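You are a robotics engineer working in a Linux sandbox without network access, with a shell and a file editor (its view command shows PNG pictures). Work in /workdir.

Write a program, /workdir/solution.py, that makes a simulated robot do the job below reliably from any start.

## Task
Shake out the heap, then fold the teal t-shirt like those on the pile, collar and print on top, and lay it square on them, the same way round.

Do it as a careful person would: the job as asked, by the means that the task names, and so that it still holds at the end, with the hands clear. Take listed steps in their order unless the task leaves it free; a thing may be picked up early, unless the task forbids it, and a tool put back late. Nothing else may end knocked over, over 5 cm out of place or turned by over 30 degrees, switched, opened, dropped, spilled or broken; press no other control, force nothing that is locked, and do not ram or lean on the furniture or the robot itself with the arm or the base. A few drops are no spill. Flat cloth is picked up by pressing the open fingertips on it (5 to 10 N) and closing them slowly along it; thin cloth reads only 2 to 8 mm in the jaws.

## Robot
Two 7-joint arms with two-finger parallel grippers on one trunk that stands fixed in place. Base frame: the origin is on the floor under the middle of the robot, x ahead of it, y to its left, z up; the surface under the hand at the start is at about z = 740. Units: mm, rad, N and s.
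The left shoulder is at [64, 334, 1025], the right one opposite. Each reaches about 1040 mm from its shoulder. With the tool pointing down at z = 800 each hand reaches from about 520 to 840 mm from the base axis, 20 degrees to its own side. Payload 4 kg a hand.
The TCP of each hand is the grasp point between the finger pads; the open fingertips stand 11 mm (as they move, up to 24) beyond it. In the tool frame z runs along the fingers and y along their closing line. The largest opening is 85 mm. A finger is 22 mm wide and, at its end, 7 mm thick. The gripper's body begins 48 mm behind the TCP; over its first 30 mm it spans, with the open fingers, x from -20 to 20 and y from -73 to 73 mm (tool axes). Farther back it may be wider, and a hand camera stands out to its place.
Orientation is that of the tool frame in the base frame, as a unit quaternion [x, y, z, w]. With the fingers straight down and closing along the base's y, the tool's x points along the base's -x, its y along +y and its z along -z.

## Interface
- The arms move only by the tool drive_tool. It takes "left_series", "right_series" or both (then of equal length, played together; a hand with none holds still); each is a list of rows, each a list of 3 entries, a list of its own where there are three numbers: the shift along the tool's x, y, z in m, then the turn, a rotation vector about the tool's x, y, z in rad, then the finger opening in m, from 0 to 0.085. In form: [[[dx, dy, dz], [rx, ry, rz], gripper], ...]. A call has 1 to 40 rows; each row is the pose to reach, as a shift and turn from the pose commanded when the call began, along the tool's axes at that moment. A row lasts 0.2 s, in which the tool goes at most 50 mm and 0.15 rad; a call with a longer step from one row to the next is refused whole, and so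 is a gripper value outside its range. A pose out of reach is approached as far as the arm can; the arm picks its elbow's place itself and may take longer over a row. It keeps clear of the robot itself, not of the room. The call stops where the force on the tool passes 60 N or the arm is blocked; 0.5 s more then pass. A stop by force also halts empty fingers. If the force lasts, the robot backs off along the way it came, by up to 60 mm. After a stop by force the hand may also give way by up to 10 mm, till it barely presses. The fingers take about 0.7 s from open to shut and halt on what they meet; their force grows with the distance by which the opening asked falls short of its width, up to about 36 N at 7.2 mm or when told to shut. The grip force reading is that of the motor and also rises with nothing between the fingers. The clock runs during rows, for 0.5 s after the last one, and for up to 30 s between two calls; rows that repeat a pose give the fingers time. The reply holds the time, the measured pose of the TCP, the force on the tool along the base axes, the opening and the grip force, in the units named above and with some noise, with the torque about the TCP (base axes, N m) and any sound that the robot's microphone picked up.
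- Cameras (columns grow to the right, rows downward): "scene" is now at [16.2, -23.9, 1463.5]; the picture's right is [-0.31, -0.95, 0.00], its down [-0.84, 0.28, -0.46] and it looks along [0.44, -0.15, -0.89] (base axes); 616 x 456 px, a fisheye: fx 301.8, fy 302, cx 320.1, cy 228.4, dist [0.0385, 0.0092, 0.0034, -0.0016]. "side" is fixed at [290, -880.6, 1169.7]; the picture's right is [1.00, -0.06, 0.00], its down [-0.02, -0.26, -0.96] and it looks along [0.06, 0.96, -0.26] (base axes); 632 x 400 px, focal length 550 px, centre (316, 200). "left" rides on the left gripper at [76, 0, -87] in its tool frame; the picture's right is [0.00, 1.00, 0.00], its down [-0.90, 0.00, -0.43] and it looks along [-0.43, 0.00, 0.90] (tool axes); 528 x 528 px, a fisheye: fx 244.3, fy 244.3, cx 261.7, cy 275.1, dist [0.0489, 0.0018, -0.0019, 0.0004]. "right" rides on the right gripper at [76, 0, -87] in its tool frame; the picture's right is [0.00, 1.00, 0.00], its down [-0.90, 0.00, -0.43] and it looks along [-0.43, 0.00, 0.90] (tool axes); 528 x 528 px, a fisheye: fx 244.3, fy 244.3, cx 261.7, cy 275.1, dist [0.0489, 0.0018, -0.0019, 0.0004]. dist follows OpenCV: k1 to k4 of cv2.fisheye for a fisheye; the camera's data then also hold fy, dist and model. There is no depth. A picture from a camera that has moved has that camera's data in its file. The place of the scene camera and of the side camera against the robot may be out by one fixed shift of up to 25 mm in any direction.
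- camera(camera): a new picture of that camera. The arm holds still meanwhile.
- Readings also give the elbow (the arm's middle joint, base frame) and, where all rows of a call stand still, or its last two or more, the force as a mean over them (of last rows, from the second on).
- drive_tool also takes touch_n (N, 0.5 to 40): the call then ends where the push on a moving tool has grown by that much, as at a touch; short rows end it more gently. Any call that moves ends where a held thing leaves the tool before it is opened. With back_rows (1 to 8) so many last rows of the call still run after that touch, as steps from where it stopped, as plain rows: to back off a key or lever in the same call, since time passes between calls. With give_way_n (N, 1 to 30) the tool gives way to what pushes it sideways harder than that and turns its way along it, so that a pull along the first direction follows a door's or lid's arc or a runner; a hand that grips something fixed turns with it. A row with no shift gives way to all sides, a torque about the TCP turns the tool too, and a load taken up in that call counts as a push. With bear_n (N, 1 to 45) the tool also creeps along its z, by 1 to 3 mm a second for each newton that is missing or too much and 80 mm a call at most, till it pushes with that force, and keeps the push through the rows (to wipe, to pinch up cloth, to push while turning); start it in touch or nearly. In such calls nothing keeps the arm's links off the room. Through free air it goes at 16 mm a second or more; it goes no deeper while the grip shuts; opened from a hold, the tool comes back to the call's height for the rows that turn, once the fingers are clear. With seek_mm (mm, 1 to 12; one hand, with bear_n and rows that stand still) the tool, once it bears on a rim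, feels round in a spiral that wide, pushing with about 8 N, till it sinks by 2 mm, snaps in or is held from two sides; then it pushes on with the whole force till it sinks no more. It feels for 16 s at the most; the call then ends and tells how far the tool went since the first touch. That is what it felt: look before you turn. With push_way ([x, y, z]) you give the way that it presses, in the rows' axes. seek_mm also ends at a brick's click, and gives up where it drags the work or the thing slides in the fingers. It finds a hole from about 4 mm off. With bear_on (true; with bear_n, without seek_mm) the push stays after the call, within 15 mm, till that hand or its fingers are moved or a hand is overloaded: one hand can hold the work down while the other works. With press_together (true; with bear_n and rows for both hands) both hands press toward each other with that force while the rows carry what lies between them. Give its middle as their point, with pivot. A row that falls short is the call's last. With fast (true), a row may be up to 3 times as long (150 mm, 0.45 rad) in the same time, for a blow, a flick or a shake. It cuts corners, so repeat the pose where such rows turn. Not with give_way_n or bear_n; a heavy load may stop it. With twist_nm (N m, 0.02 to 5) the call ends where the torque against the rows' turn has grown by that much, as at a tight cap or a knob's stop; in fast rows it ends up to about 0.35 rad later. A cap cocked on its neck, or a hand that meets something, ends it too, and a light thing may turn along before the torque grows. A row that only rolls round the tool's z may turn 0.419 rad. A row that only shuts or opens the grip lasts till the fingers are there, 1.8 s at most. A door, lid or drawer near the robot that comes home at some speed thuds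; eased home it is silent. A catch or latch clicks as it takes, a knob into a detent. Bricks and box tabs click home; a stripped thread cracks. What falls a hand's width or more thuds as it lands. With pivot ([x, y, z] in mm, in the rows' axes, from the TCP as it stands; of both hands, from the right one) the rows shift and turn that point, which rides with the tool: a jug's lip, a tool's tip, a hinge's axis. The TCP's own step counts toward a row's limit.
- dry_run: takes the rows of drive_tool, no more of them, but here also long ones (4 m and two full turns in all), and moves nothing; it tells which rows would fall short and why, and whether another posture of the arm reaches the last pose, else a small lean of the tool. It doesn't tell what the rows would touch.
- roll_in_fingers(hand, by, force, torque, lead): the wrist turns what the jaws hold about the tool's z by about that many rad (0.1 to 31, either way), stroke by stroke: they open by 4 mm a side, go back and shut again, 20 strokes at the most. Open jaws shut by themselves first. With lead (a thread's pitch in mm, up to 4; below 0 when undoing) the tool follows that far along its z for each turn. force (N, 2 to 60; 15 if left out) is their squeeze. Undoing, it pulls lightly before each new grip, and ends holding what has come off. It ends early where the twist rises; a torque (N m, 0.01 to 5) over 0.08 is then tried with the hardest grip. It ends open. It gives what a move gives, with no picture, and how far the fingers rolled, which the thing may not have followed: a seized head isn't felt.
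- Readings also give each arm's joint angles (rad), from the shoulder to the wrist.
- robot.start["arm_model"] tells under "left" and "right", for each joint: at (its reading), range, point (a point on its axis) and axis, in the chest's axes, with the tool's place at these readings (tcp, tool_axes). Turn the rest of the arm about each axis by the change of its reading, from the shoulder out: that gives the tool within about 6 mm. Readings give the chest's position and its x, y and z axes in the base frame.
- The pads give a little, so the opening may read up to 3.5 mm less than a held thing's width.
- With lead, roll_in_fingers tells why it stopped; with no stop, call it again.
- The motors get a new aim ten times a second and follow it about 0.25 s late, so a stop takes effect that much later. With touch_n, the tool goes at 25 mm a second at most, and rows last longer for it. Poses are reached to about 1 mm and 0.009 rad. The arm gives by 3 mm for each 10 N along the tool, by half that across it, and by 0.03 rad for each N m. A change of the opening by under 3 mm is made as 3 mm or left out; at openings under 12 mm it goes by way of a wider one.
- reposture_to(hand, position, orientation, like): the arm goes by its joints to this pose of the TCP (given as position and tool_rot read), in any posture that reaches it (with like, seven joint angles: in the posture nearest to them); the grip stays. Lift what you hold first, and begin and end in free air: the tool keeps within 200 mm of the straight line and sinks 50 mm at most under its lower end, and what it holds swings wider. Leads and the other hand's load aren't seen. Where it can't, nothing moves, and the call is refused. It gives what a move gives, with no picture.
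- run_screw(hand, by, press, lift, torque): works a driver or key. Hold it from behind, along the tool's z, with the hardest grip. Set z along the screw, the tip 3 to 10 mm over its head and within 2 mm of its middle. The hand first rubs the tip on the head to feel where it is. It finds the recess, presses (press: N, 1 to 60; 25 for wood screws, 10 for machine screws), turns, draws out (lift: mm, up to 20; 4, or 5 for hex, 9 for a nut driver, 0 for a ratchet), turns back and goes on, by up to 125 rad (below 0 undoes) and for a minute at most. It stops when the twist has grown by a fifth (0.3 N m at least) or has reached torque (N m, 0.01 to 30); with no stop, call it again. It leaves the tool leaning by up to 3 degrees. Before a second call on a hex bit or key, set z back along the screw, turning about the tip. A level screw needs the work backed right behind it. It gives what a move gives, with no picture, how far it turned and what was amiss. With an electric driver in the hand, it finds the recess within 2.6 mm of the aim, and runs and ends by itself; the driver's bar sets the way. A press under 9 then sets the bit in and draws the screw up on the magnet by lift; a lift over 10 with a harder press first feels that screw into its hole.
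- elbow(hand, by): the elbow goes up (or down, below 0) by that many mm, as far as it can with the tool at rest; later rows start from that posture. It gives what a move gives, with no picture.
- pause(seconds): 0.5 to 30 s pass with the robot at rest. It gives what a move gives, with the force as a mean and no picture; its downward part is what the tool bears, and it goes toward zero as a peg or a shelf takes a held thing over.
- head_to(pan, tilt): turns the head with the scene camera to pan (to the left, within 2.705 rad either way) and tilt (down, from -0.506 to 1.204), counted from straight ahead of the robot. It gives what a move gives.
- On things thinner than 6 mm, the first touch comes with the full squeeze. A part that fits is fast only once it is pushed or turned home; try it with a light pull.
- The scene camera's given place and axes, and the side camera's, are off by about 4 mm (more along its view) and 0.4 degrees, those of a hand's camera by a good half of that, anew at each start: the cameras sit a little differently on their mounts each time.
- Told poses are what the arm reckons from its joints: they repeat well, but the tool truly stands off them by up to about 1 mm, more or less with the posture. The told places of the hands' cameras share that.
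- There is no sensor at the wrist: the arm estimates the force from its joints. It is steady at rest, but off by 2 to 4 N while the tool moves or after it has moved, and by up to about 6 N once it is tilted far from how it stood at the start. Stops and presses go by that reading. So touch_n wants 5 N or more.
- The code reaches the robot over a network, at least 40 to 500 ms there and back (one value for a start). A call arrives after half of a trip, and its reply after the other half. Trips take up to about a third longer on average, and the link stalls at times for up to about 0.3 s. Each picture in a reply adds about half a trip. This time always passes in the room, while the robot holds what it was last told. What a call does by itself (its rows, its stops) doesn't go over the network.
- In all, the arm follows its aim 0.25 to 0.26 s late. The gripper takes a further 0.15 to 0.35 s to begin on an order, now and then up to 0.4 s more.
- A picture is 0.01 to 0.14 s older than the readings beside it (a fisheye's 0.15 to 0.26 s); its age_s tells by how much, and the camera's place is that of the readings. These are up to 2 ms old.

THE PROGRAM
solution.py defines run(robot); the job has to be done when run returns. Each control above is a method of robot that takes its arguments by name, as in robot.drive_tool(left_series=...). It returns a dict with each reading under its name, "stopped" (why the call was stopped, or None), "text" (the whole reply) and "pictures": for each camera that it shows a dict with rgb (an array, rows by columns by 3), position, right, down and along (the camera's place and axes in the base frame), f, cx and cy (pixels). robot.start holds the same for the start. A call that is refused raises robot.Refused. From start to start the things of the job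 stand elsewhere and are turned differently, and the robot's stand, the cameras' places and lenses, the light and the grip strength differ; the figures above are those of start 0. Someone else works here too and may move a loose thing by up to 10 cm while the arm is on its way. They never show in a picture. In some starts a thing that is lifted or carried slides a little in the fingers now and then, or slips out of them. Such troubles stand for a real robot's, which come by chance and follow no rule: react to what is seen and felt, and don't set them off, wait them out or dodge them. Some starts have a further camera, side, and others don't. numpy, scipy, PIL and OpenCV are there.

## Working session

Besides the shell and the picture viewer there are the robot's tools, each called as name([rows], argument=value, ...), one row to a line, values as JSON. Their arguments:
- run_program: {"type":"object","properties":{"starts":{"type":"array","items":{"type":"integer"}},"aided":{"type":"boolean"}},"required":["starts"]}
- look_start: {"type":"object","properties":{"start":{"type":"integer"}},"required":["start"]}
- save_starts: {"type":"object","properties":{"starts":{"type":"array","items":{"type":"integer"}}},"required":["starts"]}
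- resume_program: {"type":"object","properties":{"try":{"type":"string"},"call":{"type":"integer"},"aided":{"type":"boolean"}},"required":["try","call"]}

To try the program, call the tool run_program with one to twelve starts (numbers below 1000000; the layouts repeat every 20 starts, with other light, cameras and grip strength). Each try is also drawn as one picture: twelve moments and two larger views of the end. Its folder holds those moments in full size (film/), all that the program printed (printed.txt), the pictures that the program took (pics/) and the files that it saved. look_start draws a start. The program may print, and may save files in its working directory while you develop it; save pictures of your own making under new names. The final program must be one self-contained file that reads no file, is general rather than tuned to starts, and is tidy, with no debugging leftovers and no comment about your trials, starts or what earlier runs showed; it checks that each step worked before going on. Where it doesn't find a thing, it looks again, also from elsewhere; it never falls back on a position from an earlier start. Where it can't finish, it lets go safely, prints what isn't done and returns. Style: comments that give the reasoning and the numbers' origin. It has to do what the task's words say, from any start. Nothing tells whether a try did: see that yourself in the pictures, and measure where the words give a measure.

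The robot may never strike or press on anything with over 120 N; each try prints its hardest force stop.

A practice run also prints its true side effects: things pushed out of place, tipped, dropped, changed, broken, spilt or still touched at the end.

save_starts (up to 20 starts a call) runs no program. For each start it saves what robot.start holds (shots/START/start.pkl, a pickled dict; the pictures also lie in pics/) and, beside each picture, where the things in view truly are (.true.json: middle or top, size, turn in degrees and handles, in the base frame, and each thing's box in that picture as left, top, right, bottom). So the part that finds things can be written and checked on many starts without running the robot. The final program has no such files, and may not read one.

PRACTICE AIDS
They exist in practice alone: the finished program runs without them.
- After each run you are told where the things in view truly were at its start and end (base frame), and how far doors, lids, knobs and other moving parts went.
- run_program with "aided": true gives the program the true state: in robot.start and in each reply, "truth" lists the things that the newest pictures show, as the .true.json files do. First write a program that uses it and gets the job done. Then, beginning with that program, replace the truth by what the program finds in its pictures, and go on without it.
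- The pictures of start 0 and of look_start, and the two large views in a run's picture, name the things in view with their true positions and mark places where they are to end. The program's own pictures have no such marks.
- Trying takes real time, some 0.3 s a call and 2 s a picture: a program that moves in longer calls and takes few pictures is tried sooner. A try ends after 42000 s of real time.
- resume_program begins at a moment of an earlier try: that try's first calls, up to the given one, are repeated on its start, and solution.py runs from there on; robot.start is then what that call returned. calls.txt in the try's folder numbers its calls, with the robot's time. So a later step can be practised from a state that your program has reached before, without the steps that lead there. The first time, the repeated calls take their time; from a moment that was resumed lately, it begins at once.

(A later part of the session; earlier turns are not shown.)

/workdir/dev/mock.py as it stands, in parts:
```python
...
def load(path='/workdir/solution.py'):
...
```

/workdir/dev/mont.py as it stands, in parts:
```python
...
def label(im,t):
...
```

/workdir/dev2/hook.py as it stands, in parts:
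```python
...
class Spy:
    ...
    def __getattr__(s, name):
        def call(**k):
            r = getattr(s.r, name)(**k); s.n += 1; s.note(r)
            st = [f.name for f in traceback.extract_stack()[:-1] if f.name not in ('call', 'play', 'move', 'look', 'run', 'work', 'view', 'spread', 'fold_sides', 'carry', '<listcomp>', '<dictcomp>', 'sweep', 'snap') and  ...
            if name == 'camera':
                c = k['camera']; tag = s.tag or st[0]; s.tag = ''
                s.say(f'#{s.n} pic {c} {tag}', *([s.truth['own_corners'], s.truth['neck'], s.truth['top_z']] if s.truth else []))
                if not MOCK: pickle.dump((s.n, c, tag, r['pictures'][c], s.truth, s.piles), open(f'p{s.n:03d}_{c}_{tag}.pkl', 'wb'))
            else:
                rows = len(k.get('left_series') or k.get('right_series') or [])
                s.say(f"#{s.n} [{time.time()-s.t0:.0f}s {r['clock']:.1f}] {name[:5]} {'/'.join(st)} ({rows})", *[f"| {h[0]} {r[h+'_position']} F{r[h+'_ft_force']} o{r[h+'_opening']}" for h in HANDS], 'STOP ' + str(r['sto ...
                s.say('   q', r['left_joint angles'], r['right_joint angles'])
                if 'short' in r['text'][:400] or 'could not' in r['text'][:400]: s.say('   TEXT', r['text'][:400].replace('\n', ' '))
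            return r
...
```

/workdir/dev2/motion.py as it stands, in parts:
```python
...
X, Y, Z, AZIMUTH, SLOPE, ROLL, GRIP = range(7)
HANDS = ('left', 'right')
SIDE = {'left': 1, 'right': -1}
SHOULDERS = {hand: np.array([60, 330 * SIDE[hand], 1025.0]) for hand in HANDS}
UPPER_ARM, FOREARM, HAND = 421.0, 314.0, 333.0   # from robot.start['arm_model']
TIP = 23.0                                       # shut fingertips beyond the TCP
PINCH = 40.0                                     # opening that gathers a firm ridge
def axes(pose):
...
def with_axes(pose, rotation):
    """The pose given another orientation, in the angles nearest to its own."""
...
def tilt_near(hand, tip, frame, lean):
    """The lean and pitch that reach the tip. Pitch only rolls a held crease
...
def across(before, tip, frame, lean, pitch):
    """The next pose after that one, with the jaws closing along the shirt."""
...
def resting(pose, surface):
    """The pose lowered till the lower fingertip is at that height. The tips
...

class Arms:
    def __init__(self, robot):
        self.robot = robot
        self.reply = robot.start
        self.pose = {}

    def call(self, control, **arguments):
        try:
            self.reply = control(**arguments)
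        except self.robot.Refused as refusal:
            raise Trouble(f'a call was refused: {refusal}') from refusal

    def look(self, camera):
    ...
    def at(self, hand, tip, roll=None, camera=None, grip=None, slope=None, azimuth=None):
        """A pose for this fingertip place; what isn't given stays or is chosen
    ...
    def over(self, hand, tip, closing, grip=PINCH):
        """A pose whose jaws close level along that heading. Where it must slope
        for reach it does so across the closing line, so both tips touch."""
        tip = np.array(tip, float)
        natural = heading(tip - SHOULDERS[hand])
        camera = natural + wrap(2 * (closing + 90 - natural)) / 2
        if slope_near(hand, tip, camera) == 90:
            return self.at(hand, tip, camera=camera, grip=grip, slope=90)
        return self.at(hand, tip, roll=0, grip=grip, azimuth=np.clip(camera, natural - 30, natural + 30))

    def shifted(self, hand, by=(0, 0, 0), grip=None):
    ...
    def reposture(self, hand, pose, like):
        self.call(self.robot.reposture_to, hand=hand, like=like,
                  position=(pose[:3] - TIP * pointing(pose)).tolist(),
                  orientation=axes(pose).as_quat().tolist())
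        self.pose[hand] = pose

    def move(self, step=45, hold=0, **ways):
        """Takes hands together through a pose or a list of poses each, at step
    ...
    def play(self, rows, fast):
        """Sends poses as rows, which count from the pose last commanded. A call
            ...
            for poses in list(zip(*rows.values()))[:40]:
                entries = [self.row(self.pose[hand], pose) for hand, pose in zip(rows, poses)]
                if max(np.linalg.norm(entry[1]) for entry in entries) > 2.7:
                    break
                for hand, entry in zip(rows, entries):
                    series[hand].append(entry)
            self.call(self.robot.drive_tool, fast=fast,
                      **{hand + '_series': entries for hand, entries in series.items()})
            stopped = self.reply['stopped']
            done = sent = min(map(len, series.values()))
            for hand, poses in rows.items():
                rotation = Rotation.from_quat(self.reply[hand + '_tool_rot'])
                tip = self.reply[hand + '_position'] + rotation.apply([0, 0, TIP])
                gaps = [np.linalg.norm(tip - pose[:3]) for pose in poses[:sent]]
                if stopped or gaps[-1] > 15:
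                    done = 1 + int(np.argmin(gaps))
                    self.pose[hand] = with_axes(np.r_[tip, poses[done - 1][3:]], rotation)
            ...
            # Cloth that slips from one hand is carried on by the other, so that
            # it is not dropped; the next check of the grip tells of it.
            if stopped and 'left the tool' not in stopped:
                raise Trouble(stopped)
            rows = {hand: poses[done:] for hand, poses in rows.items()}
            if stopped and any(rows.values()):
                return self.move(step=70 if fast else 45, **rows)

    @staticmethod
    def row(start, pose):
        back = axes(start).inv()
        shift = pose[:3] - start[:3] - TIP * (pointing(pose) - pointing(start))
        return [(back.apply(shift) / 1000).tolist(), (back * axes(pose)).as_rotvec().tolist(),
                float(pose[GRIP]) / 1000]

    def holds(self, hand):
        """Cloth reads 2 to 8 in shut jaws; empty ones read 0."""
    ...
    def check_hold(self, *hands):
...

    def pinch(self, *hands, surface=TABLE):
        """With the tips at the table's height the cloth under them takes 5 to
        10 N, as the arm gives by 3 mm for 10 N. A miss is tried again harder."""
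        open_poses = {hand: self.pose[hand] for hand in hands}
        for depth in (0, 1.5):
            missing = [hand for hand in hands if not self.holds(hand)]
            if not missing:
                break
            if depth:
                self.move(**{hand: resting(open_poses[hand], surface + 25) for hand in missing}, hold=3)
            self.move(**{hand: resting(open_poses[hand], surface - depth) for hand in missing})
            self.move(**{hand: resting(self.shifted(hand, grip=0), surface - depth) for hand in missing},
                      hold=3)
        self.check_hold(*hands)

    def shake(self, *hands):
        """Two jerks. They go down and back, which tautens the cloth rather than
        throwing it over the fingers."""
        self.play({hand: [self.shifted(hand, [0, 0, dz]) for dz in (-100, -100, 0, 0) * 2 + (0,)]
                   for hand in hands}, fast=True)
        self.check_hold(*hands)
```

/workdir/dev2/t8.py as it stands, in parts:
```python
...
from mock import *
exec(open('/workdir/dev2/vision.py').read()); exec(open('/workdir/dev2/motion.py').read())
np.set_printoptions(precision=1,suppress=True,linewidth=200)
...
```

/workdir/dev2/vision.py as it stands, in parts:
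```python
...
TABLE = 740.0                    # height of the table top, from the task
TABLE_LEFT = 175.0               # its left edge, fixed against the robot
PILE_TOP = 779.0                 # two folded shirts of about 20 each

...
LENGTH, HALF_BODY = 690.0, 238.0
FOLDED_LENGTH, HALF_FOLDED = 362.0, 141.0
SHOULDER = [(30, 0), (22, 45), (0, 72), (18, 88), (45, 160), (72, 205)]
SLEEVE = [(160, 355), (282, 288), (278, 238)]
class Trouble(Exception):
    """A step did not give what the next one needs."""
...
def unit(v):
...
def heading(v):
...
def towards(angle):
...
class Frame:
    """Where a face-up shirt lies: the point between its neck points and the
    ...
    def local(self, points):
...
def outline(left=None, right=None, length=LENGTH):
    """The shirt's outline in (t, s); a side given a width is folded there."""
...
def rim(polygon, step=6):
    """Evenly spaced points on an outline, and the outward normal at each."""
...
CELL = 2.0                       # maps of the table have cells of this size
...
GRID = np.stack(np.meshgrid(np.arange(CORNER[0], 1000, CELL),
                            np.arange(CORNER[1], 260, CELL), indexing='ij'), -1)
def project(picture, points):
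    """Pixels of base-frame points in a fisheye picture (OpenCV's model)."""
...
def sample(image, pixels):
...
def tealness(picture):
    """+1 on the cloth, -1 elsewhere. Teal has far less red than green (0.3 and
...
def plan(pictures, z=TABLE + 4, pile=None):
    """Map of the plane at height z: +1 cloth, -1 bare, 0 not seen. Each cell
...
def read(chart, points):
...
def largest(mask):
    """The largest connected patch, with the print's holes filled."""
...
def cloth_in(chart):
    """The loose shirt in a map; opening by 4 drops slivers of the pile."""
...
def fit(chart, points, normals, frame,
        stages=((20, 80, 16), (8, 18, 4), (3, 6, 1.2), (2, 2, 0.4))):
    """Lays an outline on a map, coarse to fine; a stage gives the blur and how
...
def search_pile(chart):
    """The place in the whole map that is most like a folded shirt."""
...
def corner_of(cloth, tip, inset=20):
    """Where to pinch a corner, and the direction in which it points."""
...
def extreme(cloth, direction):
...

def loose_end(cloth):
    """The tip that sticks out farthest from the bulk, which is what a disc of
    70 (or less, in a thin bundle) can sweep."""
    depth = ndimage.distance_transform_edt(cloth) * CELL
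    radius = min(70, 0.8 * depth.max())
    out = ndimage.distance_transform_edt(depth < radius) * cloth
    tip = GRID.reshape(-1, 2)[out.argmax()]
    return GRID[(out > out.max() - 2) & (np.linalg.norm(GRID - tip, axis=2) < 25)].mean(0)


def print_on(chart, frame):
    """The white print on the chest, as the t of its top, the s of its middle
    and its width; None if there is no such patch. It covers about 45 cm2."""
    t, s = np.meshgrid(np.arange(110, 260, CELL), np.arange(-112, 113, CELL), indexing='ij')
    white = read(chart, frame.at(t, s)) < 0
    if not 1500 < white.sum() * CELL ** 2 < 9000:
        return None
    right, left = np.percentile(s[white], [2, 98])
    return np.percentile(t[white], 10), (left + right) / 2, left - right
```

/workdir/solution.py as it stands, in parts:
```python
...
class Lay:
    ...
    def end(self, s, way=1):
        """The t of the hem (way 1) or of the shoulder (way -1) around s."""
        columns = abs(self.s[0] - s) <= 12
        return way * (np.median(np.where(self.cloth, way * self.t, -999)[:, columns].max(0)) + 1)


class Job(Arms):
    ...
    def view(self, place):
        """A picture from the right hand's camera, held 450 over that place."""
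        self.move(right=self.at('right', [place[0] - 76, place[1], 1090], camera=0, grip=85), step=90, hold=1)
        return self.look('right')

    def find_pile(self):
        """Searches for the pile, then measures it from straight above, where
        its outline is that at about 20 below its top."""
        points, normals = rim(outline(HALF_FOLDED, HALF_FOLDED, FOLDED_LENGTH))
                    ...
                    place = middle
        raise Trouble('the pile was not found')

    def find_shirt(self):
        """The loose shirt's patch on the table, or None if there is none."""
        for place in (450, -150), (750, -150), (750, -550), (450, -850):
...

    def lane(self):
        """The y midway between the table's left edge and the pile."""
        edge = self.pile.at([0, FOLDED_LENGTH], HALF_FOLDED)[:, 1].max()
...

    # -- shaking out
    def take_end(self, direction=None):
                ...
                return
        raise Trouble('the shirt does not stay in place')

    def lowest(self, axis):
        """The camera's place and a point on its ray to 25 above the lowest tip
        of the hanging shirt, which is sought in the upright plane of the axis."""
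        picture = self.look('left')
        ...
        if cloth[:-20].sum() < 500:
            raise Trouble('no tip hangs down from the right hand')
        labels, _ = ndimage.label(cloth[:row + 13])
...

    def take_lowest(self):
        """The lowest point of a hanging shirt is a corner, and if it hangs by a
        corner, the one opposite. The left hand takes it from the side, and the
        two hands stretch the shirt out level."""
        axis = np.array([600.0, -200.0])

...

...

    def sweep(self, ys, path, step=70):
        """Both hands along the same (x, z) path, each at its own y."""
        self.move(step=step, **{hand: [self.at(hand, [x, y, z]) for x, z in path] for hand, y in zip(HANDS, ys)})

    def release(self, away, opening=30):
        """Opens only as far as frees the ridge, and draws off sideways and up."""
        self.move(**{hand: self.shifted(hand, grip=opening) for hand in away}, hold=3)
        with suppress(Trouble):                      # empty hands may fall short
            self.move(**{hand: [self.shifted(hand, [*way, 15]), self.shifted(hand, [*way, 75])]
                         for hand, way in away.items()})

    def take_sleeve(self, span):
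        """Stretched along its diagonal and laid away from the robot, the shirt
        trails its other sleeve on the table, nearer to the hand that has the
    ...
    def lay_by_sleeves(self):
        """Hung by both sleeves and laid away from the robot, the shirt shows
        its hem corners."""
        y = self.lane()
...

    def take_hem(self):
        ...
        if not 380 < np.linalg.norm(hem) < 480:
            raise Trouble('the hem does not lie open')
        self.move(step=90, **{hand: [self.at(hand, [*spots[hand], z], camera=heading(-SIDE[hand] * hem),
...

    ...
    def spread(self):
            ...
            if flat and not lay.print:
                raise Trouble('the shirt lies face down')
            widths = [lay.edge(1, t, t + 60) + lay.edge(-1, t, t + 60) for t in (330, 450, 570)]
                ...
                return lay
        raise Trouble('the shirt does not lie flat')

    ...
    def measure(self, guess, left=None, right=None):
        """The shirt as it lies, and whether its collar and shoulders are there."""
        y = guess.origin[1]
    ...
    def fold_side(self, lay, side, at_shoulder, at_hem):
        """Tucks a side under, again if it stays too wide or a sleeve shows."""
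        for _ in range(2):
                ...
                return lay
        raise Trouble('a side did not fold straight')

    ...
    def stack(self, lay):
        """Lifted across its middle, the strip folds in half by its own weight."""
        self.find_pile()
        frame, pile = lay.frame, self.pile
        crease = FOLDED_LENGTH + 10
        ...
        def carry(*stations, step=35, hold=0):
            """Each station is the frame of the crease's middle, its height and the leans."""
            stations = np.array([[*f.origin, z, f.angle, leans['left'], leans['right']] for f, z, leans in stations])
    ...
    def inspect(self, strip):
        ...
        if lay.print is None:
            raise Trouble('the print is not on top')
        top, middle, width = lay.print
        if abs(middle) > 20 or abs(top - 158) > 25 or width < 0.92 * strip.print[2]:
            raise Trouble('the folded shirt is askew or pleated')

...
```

```bash
cd /workdir/dev2 && mkdir -p old14 && cp *.py old14/ && python3 - <<'EOF'
s=open('vision.py').read()
head='''"""Shakes out a t-shirt, folds it and lays it on the pile of folded ones.

Shaking out: gravity finds the corners. The shirt is hung up by a loose end,
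then by two corners, by both sleeves and by the hem, shaken each time, and so
comes down flat beside the pile, face up and with the collar away.

Folding: it stays face up. Lifted along a line, the part beyond that line hangs
down, and it is tucked under as the line is put back. So go both sides, and then,
on the way to the pile, the lower half.

Each step is checked by the jaws' opening or a picture; after a failed one the
shirt is laid down and shaken out anew.
"""
import re
'''
s=head+s
old=s[s.index("def loose_end"):s.index("def print_on")]
s=s.replace(old,'''def loose_end(cloth, usable):
    """The usable tip that sticks out farthest from the bulk, which is what a
    disc of over half the shirt's width can sweep. As a rule that is a sleeve."""
    depth = ndimage.distance_transform_edt(cloth)
    out = ndimage.distance_transform_edt(depth < 0.62 * depth.max()) * (cloth & usable)
    tip = GRID.reshape(-1, 2)[out.argmax()]
    return GRID[(out > out.max() - 2) & (np.linalg.norm(GRID - tip, axis=2) < 25)].mean(0)


''')
open('vision.py','w').write(s)

s=open('motion.py').read()
old=s[s.index("            stopped = self.reply['stopped']"):s.index("    @staticmethod")]
s=s.replace(old,'''            stopped, astray = self.reply['stopped'], False
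            done = sent = min(map(len, series.values()))
            for hand, poses in rows.items():
                rotation = Rotation.from_quat(self.reply[hand + '_tool_rot'])
                tip = self.reply[hand + '_position'] + rotation.apply([0, 0, TIP])
                gaps = [np.linalg.norm(tip - pose[:3]) for pose in poses[:sent]]
                self.pose[hand] = poses[sent - 1]
                if stopped:
                    done = 1 + int(np.argmin(gaps))
                elif gaps[-1] > 30:
                    stopped = f'the {hand} arm fell short'
                # After a stop, or a last row out of reach, the robot counts
                # from where the hand stands.
                if stopped or re.search(rf'{hand} hand out of reach[^(\\n]*\\b{sent}\\b', self.reply['text']):
                    self.pose[hand] = with_axes(np.r_[tip, poses[done - 1][3:]], rotation)
                    astray = True
            # Cloth that slips from one hand is carried on by the other, so that
            # it is not dropped; the next check of the grip tells of it.
            if stopped and 'left the tool' not in stopped:
                raise Trouble(stopped)
            rows = {hand: poses[done:] for hand, poses in rows.items()}
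            if astray and any(rows.values()):
                return self.move(step=70 if fast else 45, **rows)

''')
old=s[s.index("    def pinch(self"):s.index("    def shake(self")]
s=s.replace(old,'''    def pinch(self, *hands, surface=TABLE):
        """With the tips sent to the surface's height the cloth under them takes
        5 to 10 N, as the arm gives by 3 mm for 10 N. They touch down at 30 mm a
        second. A miss, or a stop, is followed by a slightly deeper try."""
        open_poses = {hand: self.pose[hand] for hand in hands}
        for depth in (0, 1.5):
            missing = [hand for hand in hands if not self.holds(hand)]
            if not missing:
                break
            with suppress(Trouble):
                if depth:
                    self.move(hold=3, **{hand: resting(open_poses[hand], surface + 25) for hand in missing})
                self.move(**{hand: [resting(open_poses[hand], surface - depth + z) for z in (12, 6, 0)]
                             for hand in missing})
                self.move(hold=3, **{hand: resting(self.shifted(hand, grip=0), surface - depth)
                                     for hand in missing})
        self.check_hold(*hands)

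''')
s=s.rstrip('\n')+'''

    def sweep(self, ys, path, step=70):
        """Both hands along the same (x, z) path, each at its own y."""
        self.move(step=step, **{hand: [self.at(hand, [x, y, z]) for x, z in path] for hand, y in zip(HANDS, ys)})

    def release(self, away, opening=30):
        """Opens only as far as frees the ridge, and draws off sideways and up."""
        self.move(hold=3, **{hand: self.shifted(hand, grip=opening) for hand in away})
        with suppress(Trouble):                      # empty hands may fall short
            self.move(**{hand: [self.shifted(hand, [*way, 15]), self.shifted(hand, [*way, 75])]
                         for hand, way in away.items()})
'''
s=s.replace('''class Arms:
    def __init__''','''class Arms:
    """Moves the hands by poses in the base frame, and keeps track of them."""

    def __init__''')
s=s.replace('''        for reach it does so across the closing line, so both tips touch."""''','''        for reach it does so across the closing line, so both tips touch; that
        far out it can point only some 30 degrees off the arm's own line."""''')
open('motion.py','w').write(s)
EOF
cat > job.py <<'EOF'


# --------------------------------------------------------------------- job
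PARKED = {'left': [430, 420, 1060], 'right': [430, -620, 1060]}   # out of the other's way
UPPER, LOWER = (80, 200), (520, 620)             # ranges of t where the sides are measured
STRIP = 2 * HALF_FOLDED - 4                      # both sides folded; the shoulders ease out later


class Lay:
    """The shirt as it lies, measured in its own frame."""

    def __init__(self, chart, frame):
        self.frame = frame
        self.print = print_on(chart, frame)
        self.t, self.s = np.meshgrid(np.arange(-60, 780, CELL), np.arange(-420, 421, CELL), indexing='ij')
        self.cloth = largest(read(chart, frame.at(self.t, self.s)) > 0)

    def edge(self, side, t0, t1, share=50):
        """How far out the cloth reaches on that side between t0 and t1: at
        least (share 0), as a rule (50) or at most (100)."""
        rows = (self.t[:, 0] >= t0) & (self.t[:, 0] <= t1)
        return np.percentile(np.where(self.cloth, side * self.s, -999)[rows].max(1), share) + 1

    def end(self, s, way=1):
        """The t of the hem (way 1) or of the shoulder (way -1) around s."""
        columns = abs(self.s[0] - s) <= 12
        return way * (np.median(np.where(self.cloth, way * self.t, -999)[:, columns].max(0)) + 1)


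class Job(Arms):
    INSET = (65, 55)
    TURN = (10, 18)

    def __init__(self, robot):
        super().__init__(robot)
        self.pile = None
        self.neck = None                         # where to pick it up anew; see take_up
        self.stage = 'shaking out'

    # -- looking
    def view(self, place):
        """A picture from the right hand's camera, held 450 over that place."""
        self.move(right=self.at('right', [place[0] - 76, place[1], 1090], camera=0, grip=85), step=90, hold=1)
        return self.look('right')

    def find_pile(self):
        """Searches for the pile, then measures it from straight above, where
        its outline is that at about 20 below its top."""
        points, normals = rim(outline(HALF_FOLDED, HALF_FOLDED, FOLDED_LENGTH))
        places = [(480, -480), (480, -800), (760, -480), (480, -120)]
        if self.pile is not None:
            places.insert(0, self.pile.at(FOLDED_LENGTH / 2, 0))
        for place in places:
            with suppress(Trouble):
                for _ in range(3):
                    chart = plan([self.view(place)], PILE_TOP - 20)
                    pile, score = fit(chart, points, normals, search_pile(chart))
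                    middle = pile.at(FOLDED_LENGTH / 2, 0)
                    if score > 0.5 and np.linalg.norm(middle - place) < 40:
                        self.pile = pile
                        return
                    place = middle
        raise Trouble('the pile was not found')

    def find_shirt(self):
        """The loose shirt's patch on the table, or None if there is none."""
        for place in (450, -150), (750, -150), (750, -550), (450, -850):
            pictures = [self.view(place)]
            with suppress(Trouble):
                pictures.append(self.view(GRID[cloth_in(plan(pictures, pile=self.pile))].mean(0)))
                return cloth_in(plan(pictures, TABLE + 10, self.pile))
        return None

    def measure(self, guess, left=None, right=None):
        """The shirt as it lies, and whether its collar and shoulders are there."""
        y = guess.origin[1]
        (lx, ly), (rx, ry) = (self.pose[hand][:2] for hand in HANDS)
        self.move(step=90,
                  left=[self.at('left', [np.clip(lx, 380, 680), max(ly, y + 150), 950]),
                        self.at('left', PARKED['left'], 0)],
                  right=[self.at('right', [np.clip(rx, 380, 680), min(ry, y - 100), 950]),
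                         self.at('right', [370, y, 1090], camera=0, grip=85)])
        chart = plan([self.view((x, y)) for x in (446, 760)], pile=self.pile)
        points, normals = rim(outline(left, right))
        frame, _ = fit(chart, points, normals, guess)
        # The sleeves and sides lie as they please; the collar tells the middle.
        collar = (points[:, 0] < 50) & (abs(points[:, 1]) < 125)
        frame, score = fit(chart, points[collar], normals[collar], frame, ((6, 30, 0), (3, 6, 0), (2, 2, 0)))
        lay, flat = Lay(chart, frame), score > 0.4
        self.neck = (frame, -1 if lay.print else 1, TABLE) if flat else None
        return lay, flat

    def lane(self):
        """The y midway between the table's left edge and the pile."""
        edge = self.pile.at([0, FOLDED_LENGTH], HALF_FOLDED)[:, 1].max()
        return np.clip((TABLE_LEFT + edge) / 2, -130, -72)

    # -- shaking out
    def take_end(self):
        """The right hand pinches the shirt's loose end, if it finds the shirt."""
        t, s = self.pile.local(GRID)
        # On the table, within reach, and with room for the open jaws.
        usable = ((GRID[..., 0] > TABLE_FRONT + 25) & (GRID[..., 1] < TABLE_LEFT - 10)
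                  & (np.linalg.norm(GRID - SHOULDERS['right'][:2], axis=2) < 900)
                  & ((t < -55) | (abs(s) > HALF_FOLDED + 35)))
        for _ in range(4):
            cloth = self.find_shirt()
            if cloth is None or not (cloth & usable).any():
                return False
            tip = loose_end(cloth, usable)
            spot, outward = corner_of(cloth, tip, 18)
            self.move(right=self.over('right', [*spot, 930], heading(outward) + 90, 85), step=90, hold=1)
            # It may have been moved meanwhile: is the tip still the tip?
            chart = plan([self.look('right')], TABLE + 10, self.pile) * usable
            on, beyond = read(chart, np.array([spot, tip + 25 * outward]))
            if on > 0 >= beyond:
                self.move(right=self.over('right', [*spot, 800], heading(outward) + 90))
                self.pinch('right')
                return True
        raise Trouble('the shirt does not stay in place')

    def take_up(self):
        """Gets the shirt into the right hand, and tells whether by a sleeve.
        Which of its sides that hand has decides which face ends on top. So a
        shirt whose collar has been seen is taken by the neck point that brings
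        the print up. One that isn't on the table can only be on the pile."""
        neck, self.neck = self.neck, None
        if neck is None and self.take_end():
            return True
        frame, side, surface = neck or (self.pile, -1, PILE_TOP + 2)
        spot = frame.at(30, side * 85)
        self.move(step=90, right=[self.over('right', [*spot, z], frame.angle + 90) for z in (950, surface + 60)])
        self.pinch('right', surface=surface)
        return False

    def lowest(self, axis):
        """The camera's place and a point on its ray to 25 above the lowest tip
        of the hanging shirt, which is sought in the upright plane of the axis."""
        picture = self.look('left')
        sideways = towards(heading(axis - picture['position'][:2]) + 90)
        z, s = np.meshgrid(np.arange(930, 1450, CELL), np.arange(-250, 250, CELL), indexing='ij')
        points = np.dstack([axis + s[..., None] * sideways, z])
        cloth = largest(sample(tealness(picture), project(picture, points)) > 0)
        row = cloth.any(1).argmax()
        if cloth[:-20].sum() < 500:
            raise Trouble('no tip hangs down from the right hand')
        labels, _ = ndimage.label(cloth[:row + 13])
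        return picture['position'], points[row + 12, labels[-1] == labels[row].max()].mean(0)

    def take_lowest(self):
        """The lowest point of a hanging shirt is a corner, and if it hangs by a
        corner, the one opposite. The left hand takes it from the side, and the
        two hands stretch the shirt out level. Returns how far apart they are."""
        # Both arms reach this upright axis. At 1780 the shirt's diagonal of 790
        # ends at the height of the left shoulder, where that hand can be level.
        axis = np.array([600.0, -200.0])
        eye = np.r_[axis, 1070]

        def beside(spot, back, azimuth=-80):
            # Level, with the camera underneath, clear of the cloth.
            return np.array([*(spot[:2] - back * towards(azimuth)), spot[2], azimuth, 0, -180, 85])

        height = self.pose['right'][Z]
        self.move(right=[self.shifted('right', [0, 0, 140])]
                  + [self.at('right', [*axis, z], roll=0) for z in (height + 410, 1450, 1780)],
                  left=[self.at('left', [480, 280, 1060], roll=-100, grip=85),
                        [560, 245, 1040, -90, 75, -180, 85], [600, 130, 1045, -90, 35, -180, 85],
                        beside(eye, 217, -95)], step=70)
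        self.shake('right')
        rays = []
        for azimuth, hold in ((-100, 5), (-65, 1)):      # the first waits out the swing
            self.move(left=beside(eye, 137, azimuth), hold=hold)
            rays.append(self.lowest(axis))
        (a, p), (b, q) = rays
        i, j = np.linalg.lstsq(np.c_[p - a, b - q], b - a, rcond=None)[0]
        tip = (a + i * (p - a) + b + j * (q - b)) / 2
        # Hung by the hem it ends in the broad line of the shoulder, where the
        # views may mistake one bulge for another. Jaws that go through the axis
        # a little higher up are sure to meet cloth.
        tries = [(tip, 67, -26)] if np.linalg.norm(tip[:2] - axis) < 130 else []
        for spot, start, end in tries + [(np.r_[axis, max(p[2], q[2]) + 30], 150, -60)]:
            self.move(left=[beside(spot, start), beside(spot, end)])
            self.move(left=self.shifted('left', grip=0), hold=2)
            if self.holds('left'):
                break
            self.move(left=beside(spot, 150))
        self.check_hold(*HANDS)
        span = np.linalg.norm(self.pose['right'][:3] - spot) - 12
        self.move(left=[self.at('left', [580, 50, spot[2] + 90], -180, azimuth=-80, slope=45),
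                        self.at('left', [520, 220, 1330], -90)],
                  right=[self.at('right', [560, -340, 1560], -45),
                         self.at('right', [520, 280 - span, 1330], -90)], step=70)
        self.check_hold(*HANDS)
        return span

    def trail(self, span):
        """Stretched along its diagonal and drawn away from the robot, the shirt
        trails a third corner on the table. That lies nearer to the hand that
        has the hem, which is returned."""
        ys = (250, 250 - span)
        self.sweep(ys, [(520, 1330)] * 3, step=45)
        self.sweep(ys, [(380, 1300), (400, 1200), (800, 930)])
        self.check_hold(*HANDS)
        # The head camera's place may be out by 25, so keep well off the pile.
        chart = plan([self.look('scene')]) * (self.pile.local(GRID)[1] > HALF_FOLDED + 50)
        return 'left' if extreme(cloth_in(chart), [-1, 0])[1] > np.mean(ys) else 'right'

    def take_trailing(self, hand, hem_hand):
        """One hand puts its corner down and takes the trailing one instead."""
        self.move(step=70, **{hand: self.at(hand, self.pose[hand][:3] - [0, 90 * SIDE[hand], 120])})
        self.move(hold=2, **{hand: self.shifted(hand, grip=50)})
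        self.move(step=90, hold=1, **{hand: [self.shifted(hand, [0, 0, 140]),
                                             self.at(hand, [500, 0, 1000], camera=0, grip=85)]})
        cloth = cloth_in(plan([self.look(hand)], pile=self.pile))
        spot, outward = corner_of(cloth, extreme(cloth, [-1, 0.25 * SIDE[hem_hand]]))
        self.move(step=70, **{hand: self.over(hand, [*spot, 790], heading(outward) + 90)})
        self.pinch(hand)

    def lay_by_sleeves(self):
        """Hung by both sleeves and laid away from the robot, the shirt shows
        its hem corners."""
        y = self.lane()
        self.move(left=[self.shifted('left', [0, 0, 120]), self.at('left', [520, y + 300, 1420], 90)],
                  right=[self.shifted('right', [0, 0, 70]), self.at('right', [520, y - 300, 1420], -90)],
                  step=70)
        ys = (y + 325, y - 325)                      # the sleeve tips are 710 apart, less the grips
        self.sweep(ys, [(520, 1420)] * 2, step=45)
        self.shake(*HANDS)
        # The hem meets the table at its front edge, and the rest is drawn off it.
        self.sweep(ys, [(300, 1360), (250, 1280), (280, 1190), (560, 890), (800, 800), (815, 765)])
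        self.release({hand: [0, 20 * SIDE[hand]] for hand in HANDS}, 40)

    def take_hem(self):
        """Each hand pinches the near corner on its side."""
        y = self.lane()
        self.move(step=90, hold=1, **{hand: self.at(hand, [360, y + 220 * SIDE[hand], 1020], camera=0, grip=85)
                                      for hand in HANDS})
        cloth = cloth_in(plan([self.look(hand) for hand in HANDS], pile=self.pile))
        spots = {hand: corner_of(cloth, extreme(cloth, [-1, 0.8 * SIDE[hand]]), 25)[0] for hand in HANDS}
        hem = spots['left'] - spots['right']
        if not 380 < np.linalg.norm(hem) < 480:      # 476, less the grips
            raise Trouble('the hem does not lie open')
        self.move(step=90, **{hand: [self.at(hand, [*spots[hand], z], camera=heading(-SIDE[hand] * hem),
                                             grip=PINCH, slope=90) for z in (850, 790)] for hand in HANDS})
        self.pinch(*HANDS)
        self.neck = None

    def lay_by_hem(self):
        """Hung by the hem, the collar falls open. It is set down at the back of
        the table, and the hem comes down towards the robot at 45 degrees, which
        unrolls the shirt without dragging it. Returns where it should lie."""
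        y = self.lane()
        ys = (y + 221, y - 221)
        self.move(step=70, **{hand: [self.shifted(hand, [0, 0, 120]),
                                     self.at(hand, [450, end - 5 * SIDE[hand], 1200], 70 * SIDE[hand]),
                                     self.at(hand, [520, end, 1540], 70 * SIDE[hand])]
                              for hand, end in zip(HANDS, ys)})
        self.shake(*HANDS)
        self.sweep(ys, [(750, 1500), (900, 1470), (955, 1425)], step=55)
        self.check_hold(*HANDS)
        self.sweep(ys, [(945, 1385), (770, 1210), (600, 1040), (450, 900), (330, 795), (275, 756)], step=55)
        self.release({hand: [-15, 0] for hand in HANDS})
        return Frame([275 + LENGTH - 30, y], 0)

    def shake_out(self):
        """From any state to the shirt flat and face up."""
        by_sleeve = self.take_up()
        span = self.take_lowest()
        hem_hand = self.trail(span)
        # Held by a sleeve and the hem, at least 620 apart, it trails the other
        # sleeve; held by the neck or shoulder, the other hem corner.
        if by_sleeve and hem_hand == 'left' and span > 620:
            self.take_trailing('left', hem_hand)
            self.lay_by_sleeves()
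        else:
            self.take_trailing(HANDS[hem_hand == 'left'], hem_hand)
            self.lay_by_hem()
        for _ in range(2):
            self.take_hem()
            lay, flat = self.measure(self.lay_by_hem())
            if flat and not lay.print:
                raise Trouble('the shirt lies face down')
            widths = [lay.edge(1, t, t + 60) + lay.edge(-1, t, t + 60) for t in (330, 450, 570)]
            if flat and min(widths) > 2 * HALF_BODY - 35 and lay.end(0) > LENGTH - 60:
                return lay
        raise Trouble('the shirt does not lie flat')

    # -- folding
    def tuck(self, lay, side, at_shoulder, at_hem, slide):
        """Folds one side under. The hands pinch the ends of the fold line and
        lift it up and inwards, so that the side hangs free. They go back the
        same way, which lays it under the body, and on by slide, which draws the
        body smooth. Returns where the shirt should lie."""
        far, near = HANDS[::side]                    # so the arms don't cross
        frame = lay.frame
        shoulder = lay.end(side * min(at_shoulder, lay.edge(side, *UPPER) - 15), -1)
        hem = lay.end(side * min(at_hem, lay.edge(side, *LOWER) - 15))
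        spots = {far: frame.at(shoulder + 22, side * at_shoulder), near: frame.at(hem - 22, side * at_hem)}
        line = unit(spots[far] - spots[near])
        outward = side * np.array([-line[1], line[0]])
        closing = heading(outward)
        hover = self.over(far, [*spots[far], 785], closing)
        hover[SLOPE] = min(hover[SLOPE], 50)         # one slope that reaches all of the way
        self.move(step=90, hold=1,
                  **{far: [self.at(far, [640, spots[far][1] + 120 * side, 980], 0, grip=PINCH),
                           hover + [-20, 0, 65, 0, 0, 0, 0], hover],
                     near: [self.over(near, [400, spots[near][1] - 200 * side, 950], closing),
                            self.over(near, [*spots[near], 850], closing),
                            self.over(near, [*spots[near], 785], closing)]})
        self.pinch(*HANDS)
        taut = {far: 11 * line, near: -11 * line}    # 3 % of stretch keeps the line from sagging
        ridge = PINCH / 2 - 3                        # cloth used up in each flank of the pinch
        lift = 190                                   # the sleeve, 225 long, still trails
        ways = {hand: [] for hand in HANDS}
        for height, inward, late in ((15, 15, 0), (lift, lift, 0), (lift, lift, 0),
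                                     (lift / 2, lift / 2, 0.3), (35, 25, 0.7), (16, 0, 1)):
            for hand in HANDS:
                spot = spots[hand] + taut[hand] + outward * (slide * late - ridge - inward)
                pose = np.r_[spot, TABLE + height, self.pose[hand][3:]]
                if hand == far and height > 15:
                    # Rolled over about the line, this hand swings the sleeve under.
                    roll = Rotation.from_rotvec(np.r_[line, 0] * np.radians(-side * (45 - 5 * late)))
                    pose = with_axes(pose, roll * axes(pose))
                if hand == far:
                    pose[Z] = max(pose[Z], resting(np.r_[pose[:GRIP], 30], TABLE + 3)[Z])
                ways[hand].append(pose)
        self.move(step=40, **{hand: way[:3] for hand, way in ways.items()})
        self.move(step=35, **{hand: way[3:] for hand, way in ways.items()})
        self.release({hand: outward * 14 for hand in HANDS})
        return Frame(frame.origin + outward * slide, frame.angle)

    def fold_side(self, lay, side, at_shoulder, at_hem):
        """Tucks a side under, again if it stays too wide or a sleeve shows."""
        half = STRIP / 2
        for _ in range(2):
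            # The left side goes out to the table's edge, to make room beside the pile.
            slide = max(8, TABLE_LEFT - 25 - lay.frame.at(LENGTH, at_hem)[1]) if side == 1 else 28
            guess = self.tuck(lay, side, at_shoulder, at_hem, slide)
            lay, flat = self.measure(guess, half, None if side == 1 else half)
            if not (flat and lay.print) or lay.edge(side, 80, 620, 5) < half - 32:
                break
            if lay.edge(side, 60, 640, 98) < half + 24:
                return lay
        raise Trouble('a side did not fold straight')

    def fold_sides(self, lay):
        """The second tuck draws the top layer over, which widens the first side
        by about 8 and narrows its own by as much; the lines allow for that. The
        second also makes up for the first one's error, by up to 10."""
        half = STRIP / 2
        lay = self.fold_side(lay, 1, half - 11, half - 6)
        lines = [np.clip(STRIP - 1 - lay.edge(1, *where), half - 3, half + 17) for where in (UPPER, LOWER)]
        return self.fold_side(lay, -1, *lines)

    def stack(self, lay):
        """Lifted across its middle, the strip folds in half by its own weight.
        Its two ends are set down at the pile's collar, and the crease is brought
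        down towards the robot, so the collar's half comes to lie on top."""
        self.find_pile()
        frame, pile = lay.frame, self.pile
        bite = 60                                    # opening that gathers all four layers
        crease = FOLDED_LENGTH + 14                  # the bend itself uses up the rest
        hang = crease - (bite / 2 - 4)
        left, right = (lay.edge(side, crease - 40, crease + 40) for side in (1, -1))
        middle = (left - right) / 2
        # A hanging flap swings till its weight is under the grip: too near the
        # edge the shoulder widens, too far in the chest pleats. The hands grip
        # a little over half a flap in, and turn inwards as they lift. The left
        # one leans by 60 to reach the pile, so its jaws bite 10 farther out.
        half = {hand: (left + right) / 2 - inset for hand, inset in zip(HANDS, self.INSET)}
        taken = {'left': 60 - self.TURN[0], 'right': self.TURN[1] / 2}
        held = {'left': 60, 'right': -self.TURN[1] / 2}

        def carry(*stations, step=35, hold=0):
            """Each station is the frame of the crease's middle, its height and the leans."""
            stations = np.array([[*f.origin, z, f.angle, *leans.values()] for f, z, leans in stations])
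            ways = {hand: [self.pose[hand]] for hand in HANDS}
            for a, b in zip(stations, stations[1:]):
                count = 2 + int(np.linalg.norm(b[:3] - a[:3]) / (step - 3))
                for x, y, z, angle, *leans in np.linspace(a, b, count)[1:]:
                    here = Frame([x, y], angle)
                    tips = {hand: np.r_[here.at(0, SIDE[hand] * (half[hand] + 4)), z] for hand in HANDS}
                    # Where the left arm is too short, both hands stay back together.
                    arm = tips['left'] - SHOULDERS['left']
                    short = np.r_[unit(arm[:2]), 0] * max(0, np.linalg.norm(arm) - FULL_REACH)
                    for hand, lean in zip(HANDS, leans):
                        tip = tips[hand] - short
                        ways[hand].append(across(ways[hand][-1], tip, here, *tilt_near(hand, tip, here, lean)))
            self.move(step=step, hold=hold, **{hand: way[1:] for hand, way in ways.items()})

        def on_table(t, z, leans=held):
            return Frame(frame.at(t, middle), frame.angle), TABLE + z, leans

        def on_pile(t, z):
            return Frame(pile.at(t, 3), pile.angle), PILE_TOP + z, held

        def above(hand, z):
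            tip = [*frame.at(crease, middle + SIDE[hand] * half[hand]), z]
            return across(self.at(hand, tip, camera=frame.angle - 90, grip=bite), tip, frame, taken[hand], 0)

        self.move(step=90, **{hand: [above(hand, 900), above(hand, 795)] for hand in HANDS})
        self.pinch(*HANDS)
        self.neck = None
        # Rising towards the collar peels the sleeves off the table without a drag.
        lifted, hovering = on_table(crease - 200, 390), on_pile(-8, hang + 35)
        carry(on_table(crease, 0, taken), lifted, step=40, hold=2)
        self.check_hold(*HANDS)
        carry(lifted, on_table(crease - 60, 450), on_pile(60, hang + 55), hovering, hold=6)
        self.check_hold(*HANDS)
        carry(hovering, on_pile(-10, hang), on_pile(hang / 2 - 5, hang / 2),
              on_pile(hang - 35, 45), on_pile(hang - 2, 18))
        self.release({hand: -pile.up * 14 for hand in HANDS}, 36)
        self.neck = (pile, -1, PILE_TOP + 2)
        self.move(step=90, left=[self.at('left', [380, -250, 950]), self.at('left', PARKED['left'], 0)],
                  right=[self.shifted('right', [0, 0, 120]),
                         self.at('right', [*pile.at(FOLDED_LENGTH / 2 + 76, 0), 1090], camera=0, grip=85)])

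    def inspect(self, strip):
        """Measures the result from above against the task's 25. Inside the
        pile's outline teal lies on teal, so there the print tells where the
        shirt is, and a print narrower than before tells of a pleat."""
        lay = Lay(plan([self.view(self.pile.at(FOLDED_LENGTH / 2, 0))], PILE_TOP + 14), self.pile)
        left, right = (lay.edge(side, 0, FOLDED_LENGTH, 98) for side in (1, -1))
        if max(left - HALF_FOLDED, right - HALF_FOLDED, left + right - 2 * HALF_FOLDED,
               lay.end(0) - FOLDED_LENGTH) > 25:
            raise Trouble('the folded shirt juts out over the pile')
        if lay.print is None:
            raise Trouble('the print is not on top')
        top, middle, width = lay.print
        if abs(middle) > 25 or abs(top - PRINT_TOP) > 25 or width < 0.92 * strip.print[2]:
            raise Trouble('the folded shirt is askew or pleated')

    # -- the whole job
    def park(self, hand):
        """Opens a hand and takes it up and aside; a wound-up wrist is unwound."""
        self.move(hold=3, **{hand: self.shifted(hand, grip=50)})
        x, y, z = self.pose[hand][:3]
        clear = [np.clip(x, 380, 680), y + 60 * SIDE[hand], np.clip(z, 950, 1500)]
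        self.move(step=90, **{hand: [self.shifted(hand, [0, 0, 40 * (z < 950)]), self.at(hand, clear),
                                     self.at(hand, PARKED[hand], 0, grip=85)]})
        if abs(self.reply[hand + '_joint angles'][4]) > 1.5:
            self.reposture(hand, self.pose[hand], [0, 0.2, 0, 1.5, 0, 1.4, 0])

    def let_go(self):
        """Parks both hands. If they have the shirt, one of them first lowers it
        into the lane and draws its end out on to the bare table."""
        for hand in sorted(HANDS, key=self.holds):
            other = HANDS[hand == 'left']
            if self.holds(hand) and not self.holds(other):
                x, y, z = self.pose[hand][:3]
                lane, self.neck = self.lane(), None
                self.move(step=70, **{hand: [self.at(hand, tip) for tip in (
                    [np.clip(x, 400, 650), y, np.clip(z, 1200, 1600)], [560, lane, 1600], [640, lane, 1450],
                    [680, lane, 1000], [540, lane, 830], [400, lane, 765])]})
                self.release({hand: [-15, 0]})
            self.park(hand)

    def begin(self):
        """Elbows up and wrists straight, the posture that all poses here assume;
        the head looks along the lane."""
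        self.reposture('left', self.at('left', [480, 280, 1060], -100, grip=85), [0.3, 0.3, 0.2, 1.4, 0, 1.4, -1.6])
        self.reposture('right', self.at('right', [404, -480, 1090], camera=0, grip=85),
                       [-0.4, 0.2, 0, 1.4, 0, 1.5, 0.4])
        self.call(self.robot.head_to, pan=-0.05, tilt=0.68)
        self.find_pile()

    def attempt(self):
        if self.pile is None:
            self.begin()
        else:
            self.let_go()
        self.stage = 'shaking out'
        lay = self.shake_out()
        self.stage = 'folding'
        strip = self.fold_sides(lay)
        self.stage = 'laying on the pile'
        self.stack(strip)
        self.inspect(strip)
EOF
cat > main.py <<'EOF'


def run(robot):
    job = Job(robot)
    # An attempt takes about four minutes; none is begun after a quarter of an hour.
    for _ in range(10):
        try:
            job.attempt()
            print('The shirt lies folded on the pile.')
            return
        except Trouble as trouble:
            print(f'Trouble in {job.stage}: {trouble}.')
        if job.reply['clock'] > 900:
            break
    if job.pile is not None:
        with suppress(Trouble):
            job.let_go()
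    for hand in filter(job.holds, list(job.pose)):
        with suppress(Trouble):
            job.play({hand: [job.shifted(hand, grip=85)] * 4}, fast=False)
    print(f'Not done: the shirt does not lie neatly on the pile; the job ended in {job.stage}.')
EOF
python3 - <<'EOF'
s=open('/workdir/dev2/vision.py').read()
s=s.replace("TABLE_LEFT = 175.0               # its left edge, fixed against the robot\n","TABLE_FRONT, TABLE_LEFT = 185.0, 175.0   # x and y of its edges, as the cameras show them\n")
s=s.replace("SHOULDER = [(30, 0)","PRINT_TOP = 160.0\nSHOULDER = [(30, 0)")
open('/workdir/dev2/vision.py','w').write(s)
s=open('/workdir/dev2/motion.py').read()
s=s.replace("TIP = 23.0 ","FULL_REACH = UPPER_ARM + FOREARM + HAND - 12     # with the elbow just short of straight\nTIP = 23.0 ")
open('/workdir/dev2/motion.py','w').write(s)
EOF
cat > t9.py <<'EOF'
import sys,glob,pickle,re,numpy as np
exec(open('old14/vision.py').read()); old=loose_end
exec(open('vision.py').read()); exec(open('motion.py').read())
np.set_printoptions(precision=0,suppress=True)
for d in sorted(glob.glob('/workdir/runs/01[24]_*')):
    m=[re.match(r'PILE \[\s*(\S+)\s+(\S+)\s*\] (\S+)',l) for l in open(d+'/log.txt') if l.startswith('PILE')][0]; pile=Frame([float(m[1]),float(m[2])],float(m[3]))
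    P=[pickle.load(open(f,'rb'))[3] for f in sorted(glob.glob(d+'/p*_take_end.pkl'))]
    t,s=pile.local(GRID); usable=((GRID[...,0]>TABLE_FRONT+25)&(GRID[...,1]<TABLE_LEFT-10)&(np.linalg.norm(GRID-SHOULDERS['right'][:2],axis=2)<900)&((t<-55)|(abs(s)>HALF_FOLDED+35)))
    c=cloth_in(plan(P[:2],TABLE+10,pile)); tip=loose_end(c,usable); spot,o=corner_of(c,tip,18)
    print(d[-2:],old(c),tip-old(c),read(plan(P[2:3],TABLE+10,pile)*usable,np.array([spot,tip+25*o])),end=' | ')
EOF
python3 t9.py
```

```text
20 [461. -17.] [ 2. -2.] [ 1. -1.] | 23 [ 313. -248.] [-1.  1.] [ 1. -1.] | 26 [458. -21.] [ 1. -1.] [ 1. -1.] | 31 [457. -15.] [ 1. -1.] [ 1. -1.] | 32 [461. -18.] [ 1. -1.] [ 1. -1.] | 33 [462. -21.] [ 1. -1.] [ 1. -1.] | 34 [461. -17.] [ 1. -1.] [ 1. -1.] | 35 [457. -16.] [ 1. -2.] [ 1. -1.] | 36 [460. -19.] [ 1. -1.] [ 1. -1.] | 37 [ 313. -248.] [-2.  2.] [ 1. -1.] | 38 [458. -19.] [ 1. -1.] [ 1. -1.] | 39 [459. -20.] [ 1. -1.] [ 1. -1.] | 60 [457. -22.] [ 1. -1.] [ 1. -1.] | 63 [ 314. -248.] [-2.  1.] [ 1. -1.] | 66 [463. -18.] [ 1. -0.] [ 1. -1.] | 71 [462. -21.] [ 1. -1.] [ 1. -1.] | 72 [456. -21.] [ 2. -1.] [ 1. -1.] | 73 [458. -19.] [ 1. -1.] [ 1. -1.] | 74 [462. -18.] [ 2. -2.] [ 1. -1.] | 75 [464. -23.] [ 1. -1.] [ 1. -1.] | 76 [461. -19.] [ 1. -1.] [ 1. -1.] | 77 [ 310. -248.] [-2.  2.] [ 1. -1.] | 78 [463. -20.] [ 2. -2.] [ 1. -1.] | 79 [458. -14.] [ 2. -2.] [ 1. -1.] | 
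```

```bash
cd /workdir/dev2 && ls -la && wc -l vision.py motion.py job.py main.py hook.py exp.py mk.py replay.py build.sh && cat build.sh
```

```text
total 148
drwxr-xr-x  5 agent agent  4096 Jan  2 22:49 .
drwxr-xr-x 10 agent agent  4096 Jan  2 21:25 ..
-rw-r--r--  1 agent agent    87 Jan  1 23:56 build.sh
-rw-r--r--  1 agent agent   839 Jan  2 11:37 exp.py
-rw-r--r--  1 agent agent   977 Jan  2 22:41 gaps.py
-rw-r--r--  1 agent agent  5981 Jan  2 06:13 hook.py
-rw-r--r--  1 agent agent 26646 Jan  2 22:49 job.py
-rw-r--r--  1 agent agent   750 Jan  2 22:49 main.py
-rw-r--r--  1 agent agent  1988 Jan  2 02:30 mk.py
-rw-r--r--  1 agent agent 12767 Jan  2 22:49 motion.py
drwxr-xr-x  2 agent agent  4096 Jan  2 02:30 old10
drwxr-xr-x  2 agent agent  4096 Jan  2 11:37 old12
drwxr-xr-x  2 agent agent  4096 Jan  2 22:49 old14
-rw-r--r--  1 agent agent  1421 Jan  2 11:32 prof.py
-rw-r--r--  1 agent agent  1476 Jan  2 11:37 replay.py
-rw-r--r--  1 agent agent  1613 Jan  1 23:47 t1.py
-rw-r--r--  1 agent agent  1095 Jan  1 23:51 t2.py
-rw-r--r--  1 agent agent  1057 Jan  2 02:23 t3.py
-rw-r--r--  1 agent agent  1317 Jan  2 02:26 t4.py
-rw-r--r--  1 agent agent   665 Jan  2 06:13 t5.py
-rw-r--r--  1 agent agent   623 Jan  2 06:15 t6.py
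-rw-r--r--  1 agent agent   537 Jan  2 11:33 t7.py
-rw-r--r--  1 agent agent   923 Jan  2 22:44 t8.py
-rw-r--r--  1 agent agent   894 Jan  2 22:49 t9.py
-rw-r--r--  1 agent agent 11118 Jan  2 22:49 vision.py
  256 vision.py
  257 motion.py
  478 job.py
   21 main.py
   91 hook.py
   14 exp.py
   32 mk.py
   27 replay.py
    1 build.sh
 1177 total
cd /workdir/dev2; cat vision.py motion.py job.py hook.py exp.py > /workdir/solution.py
```

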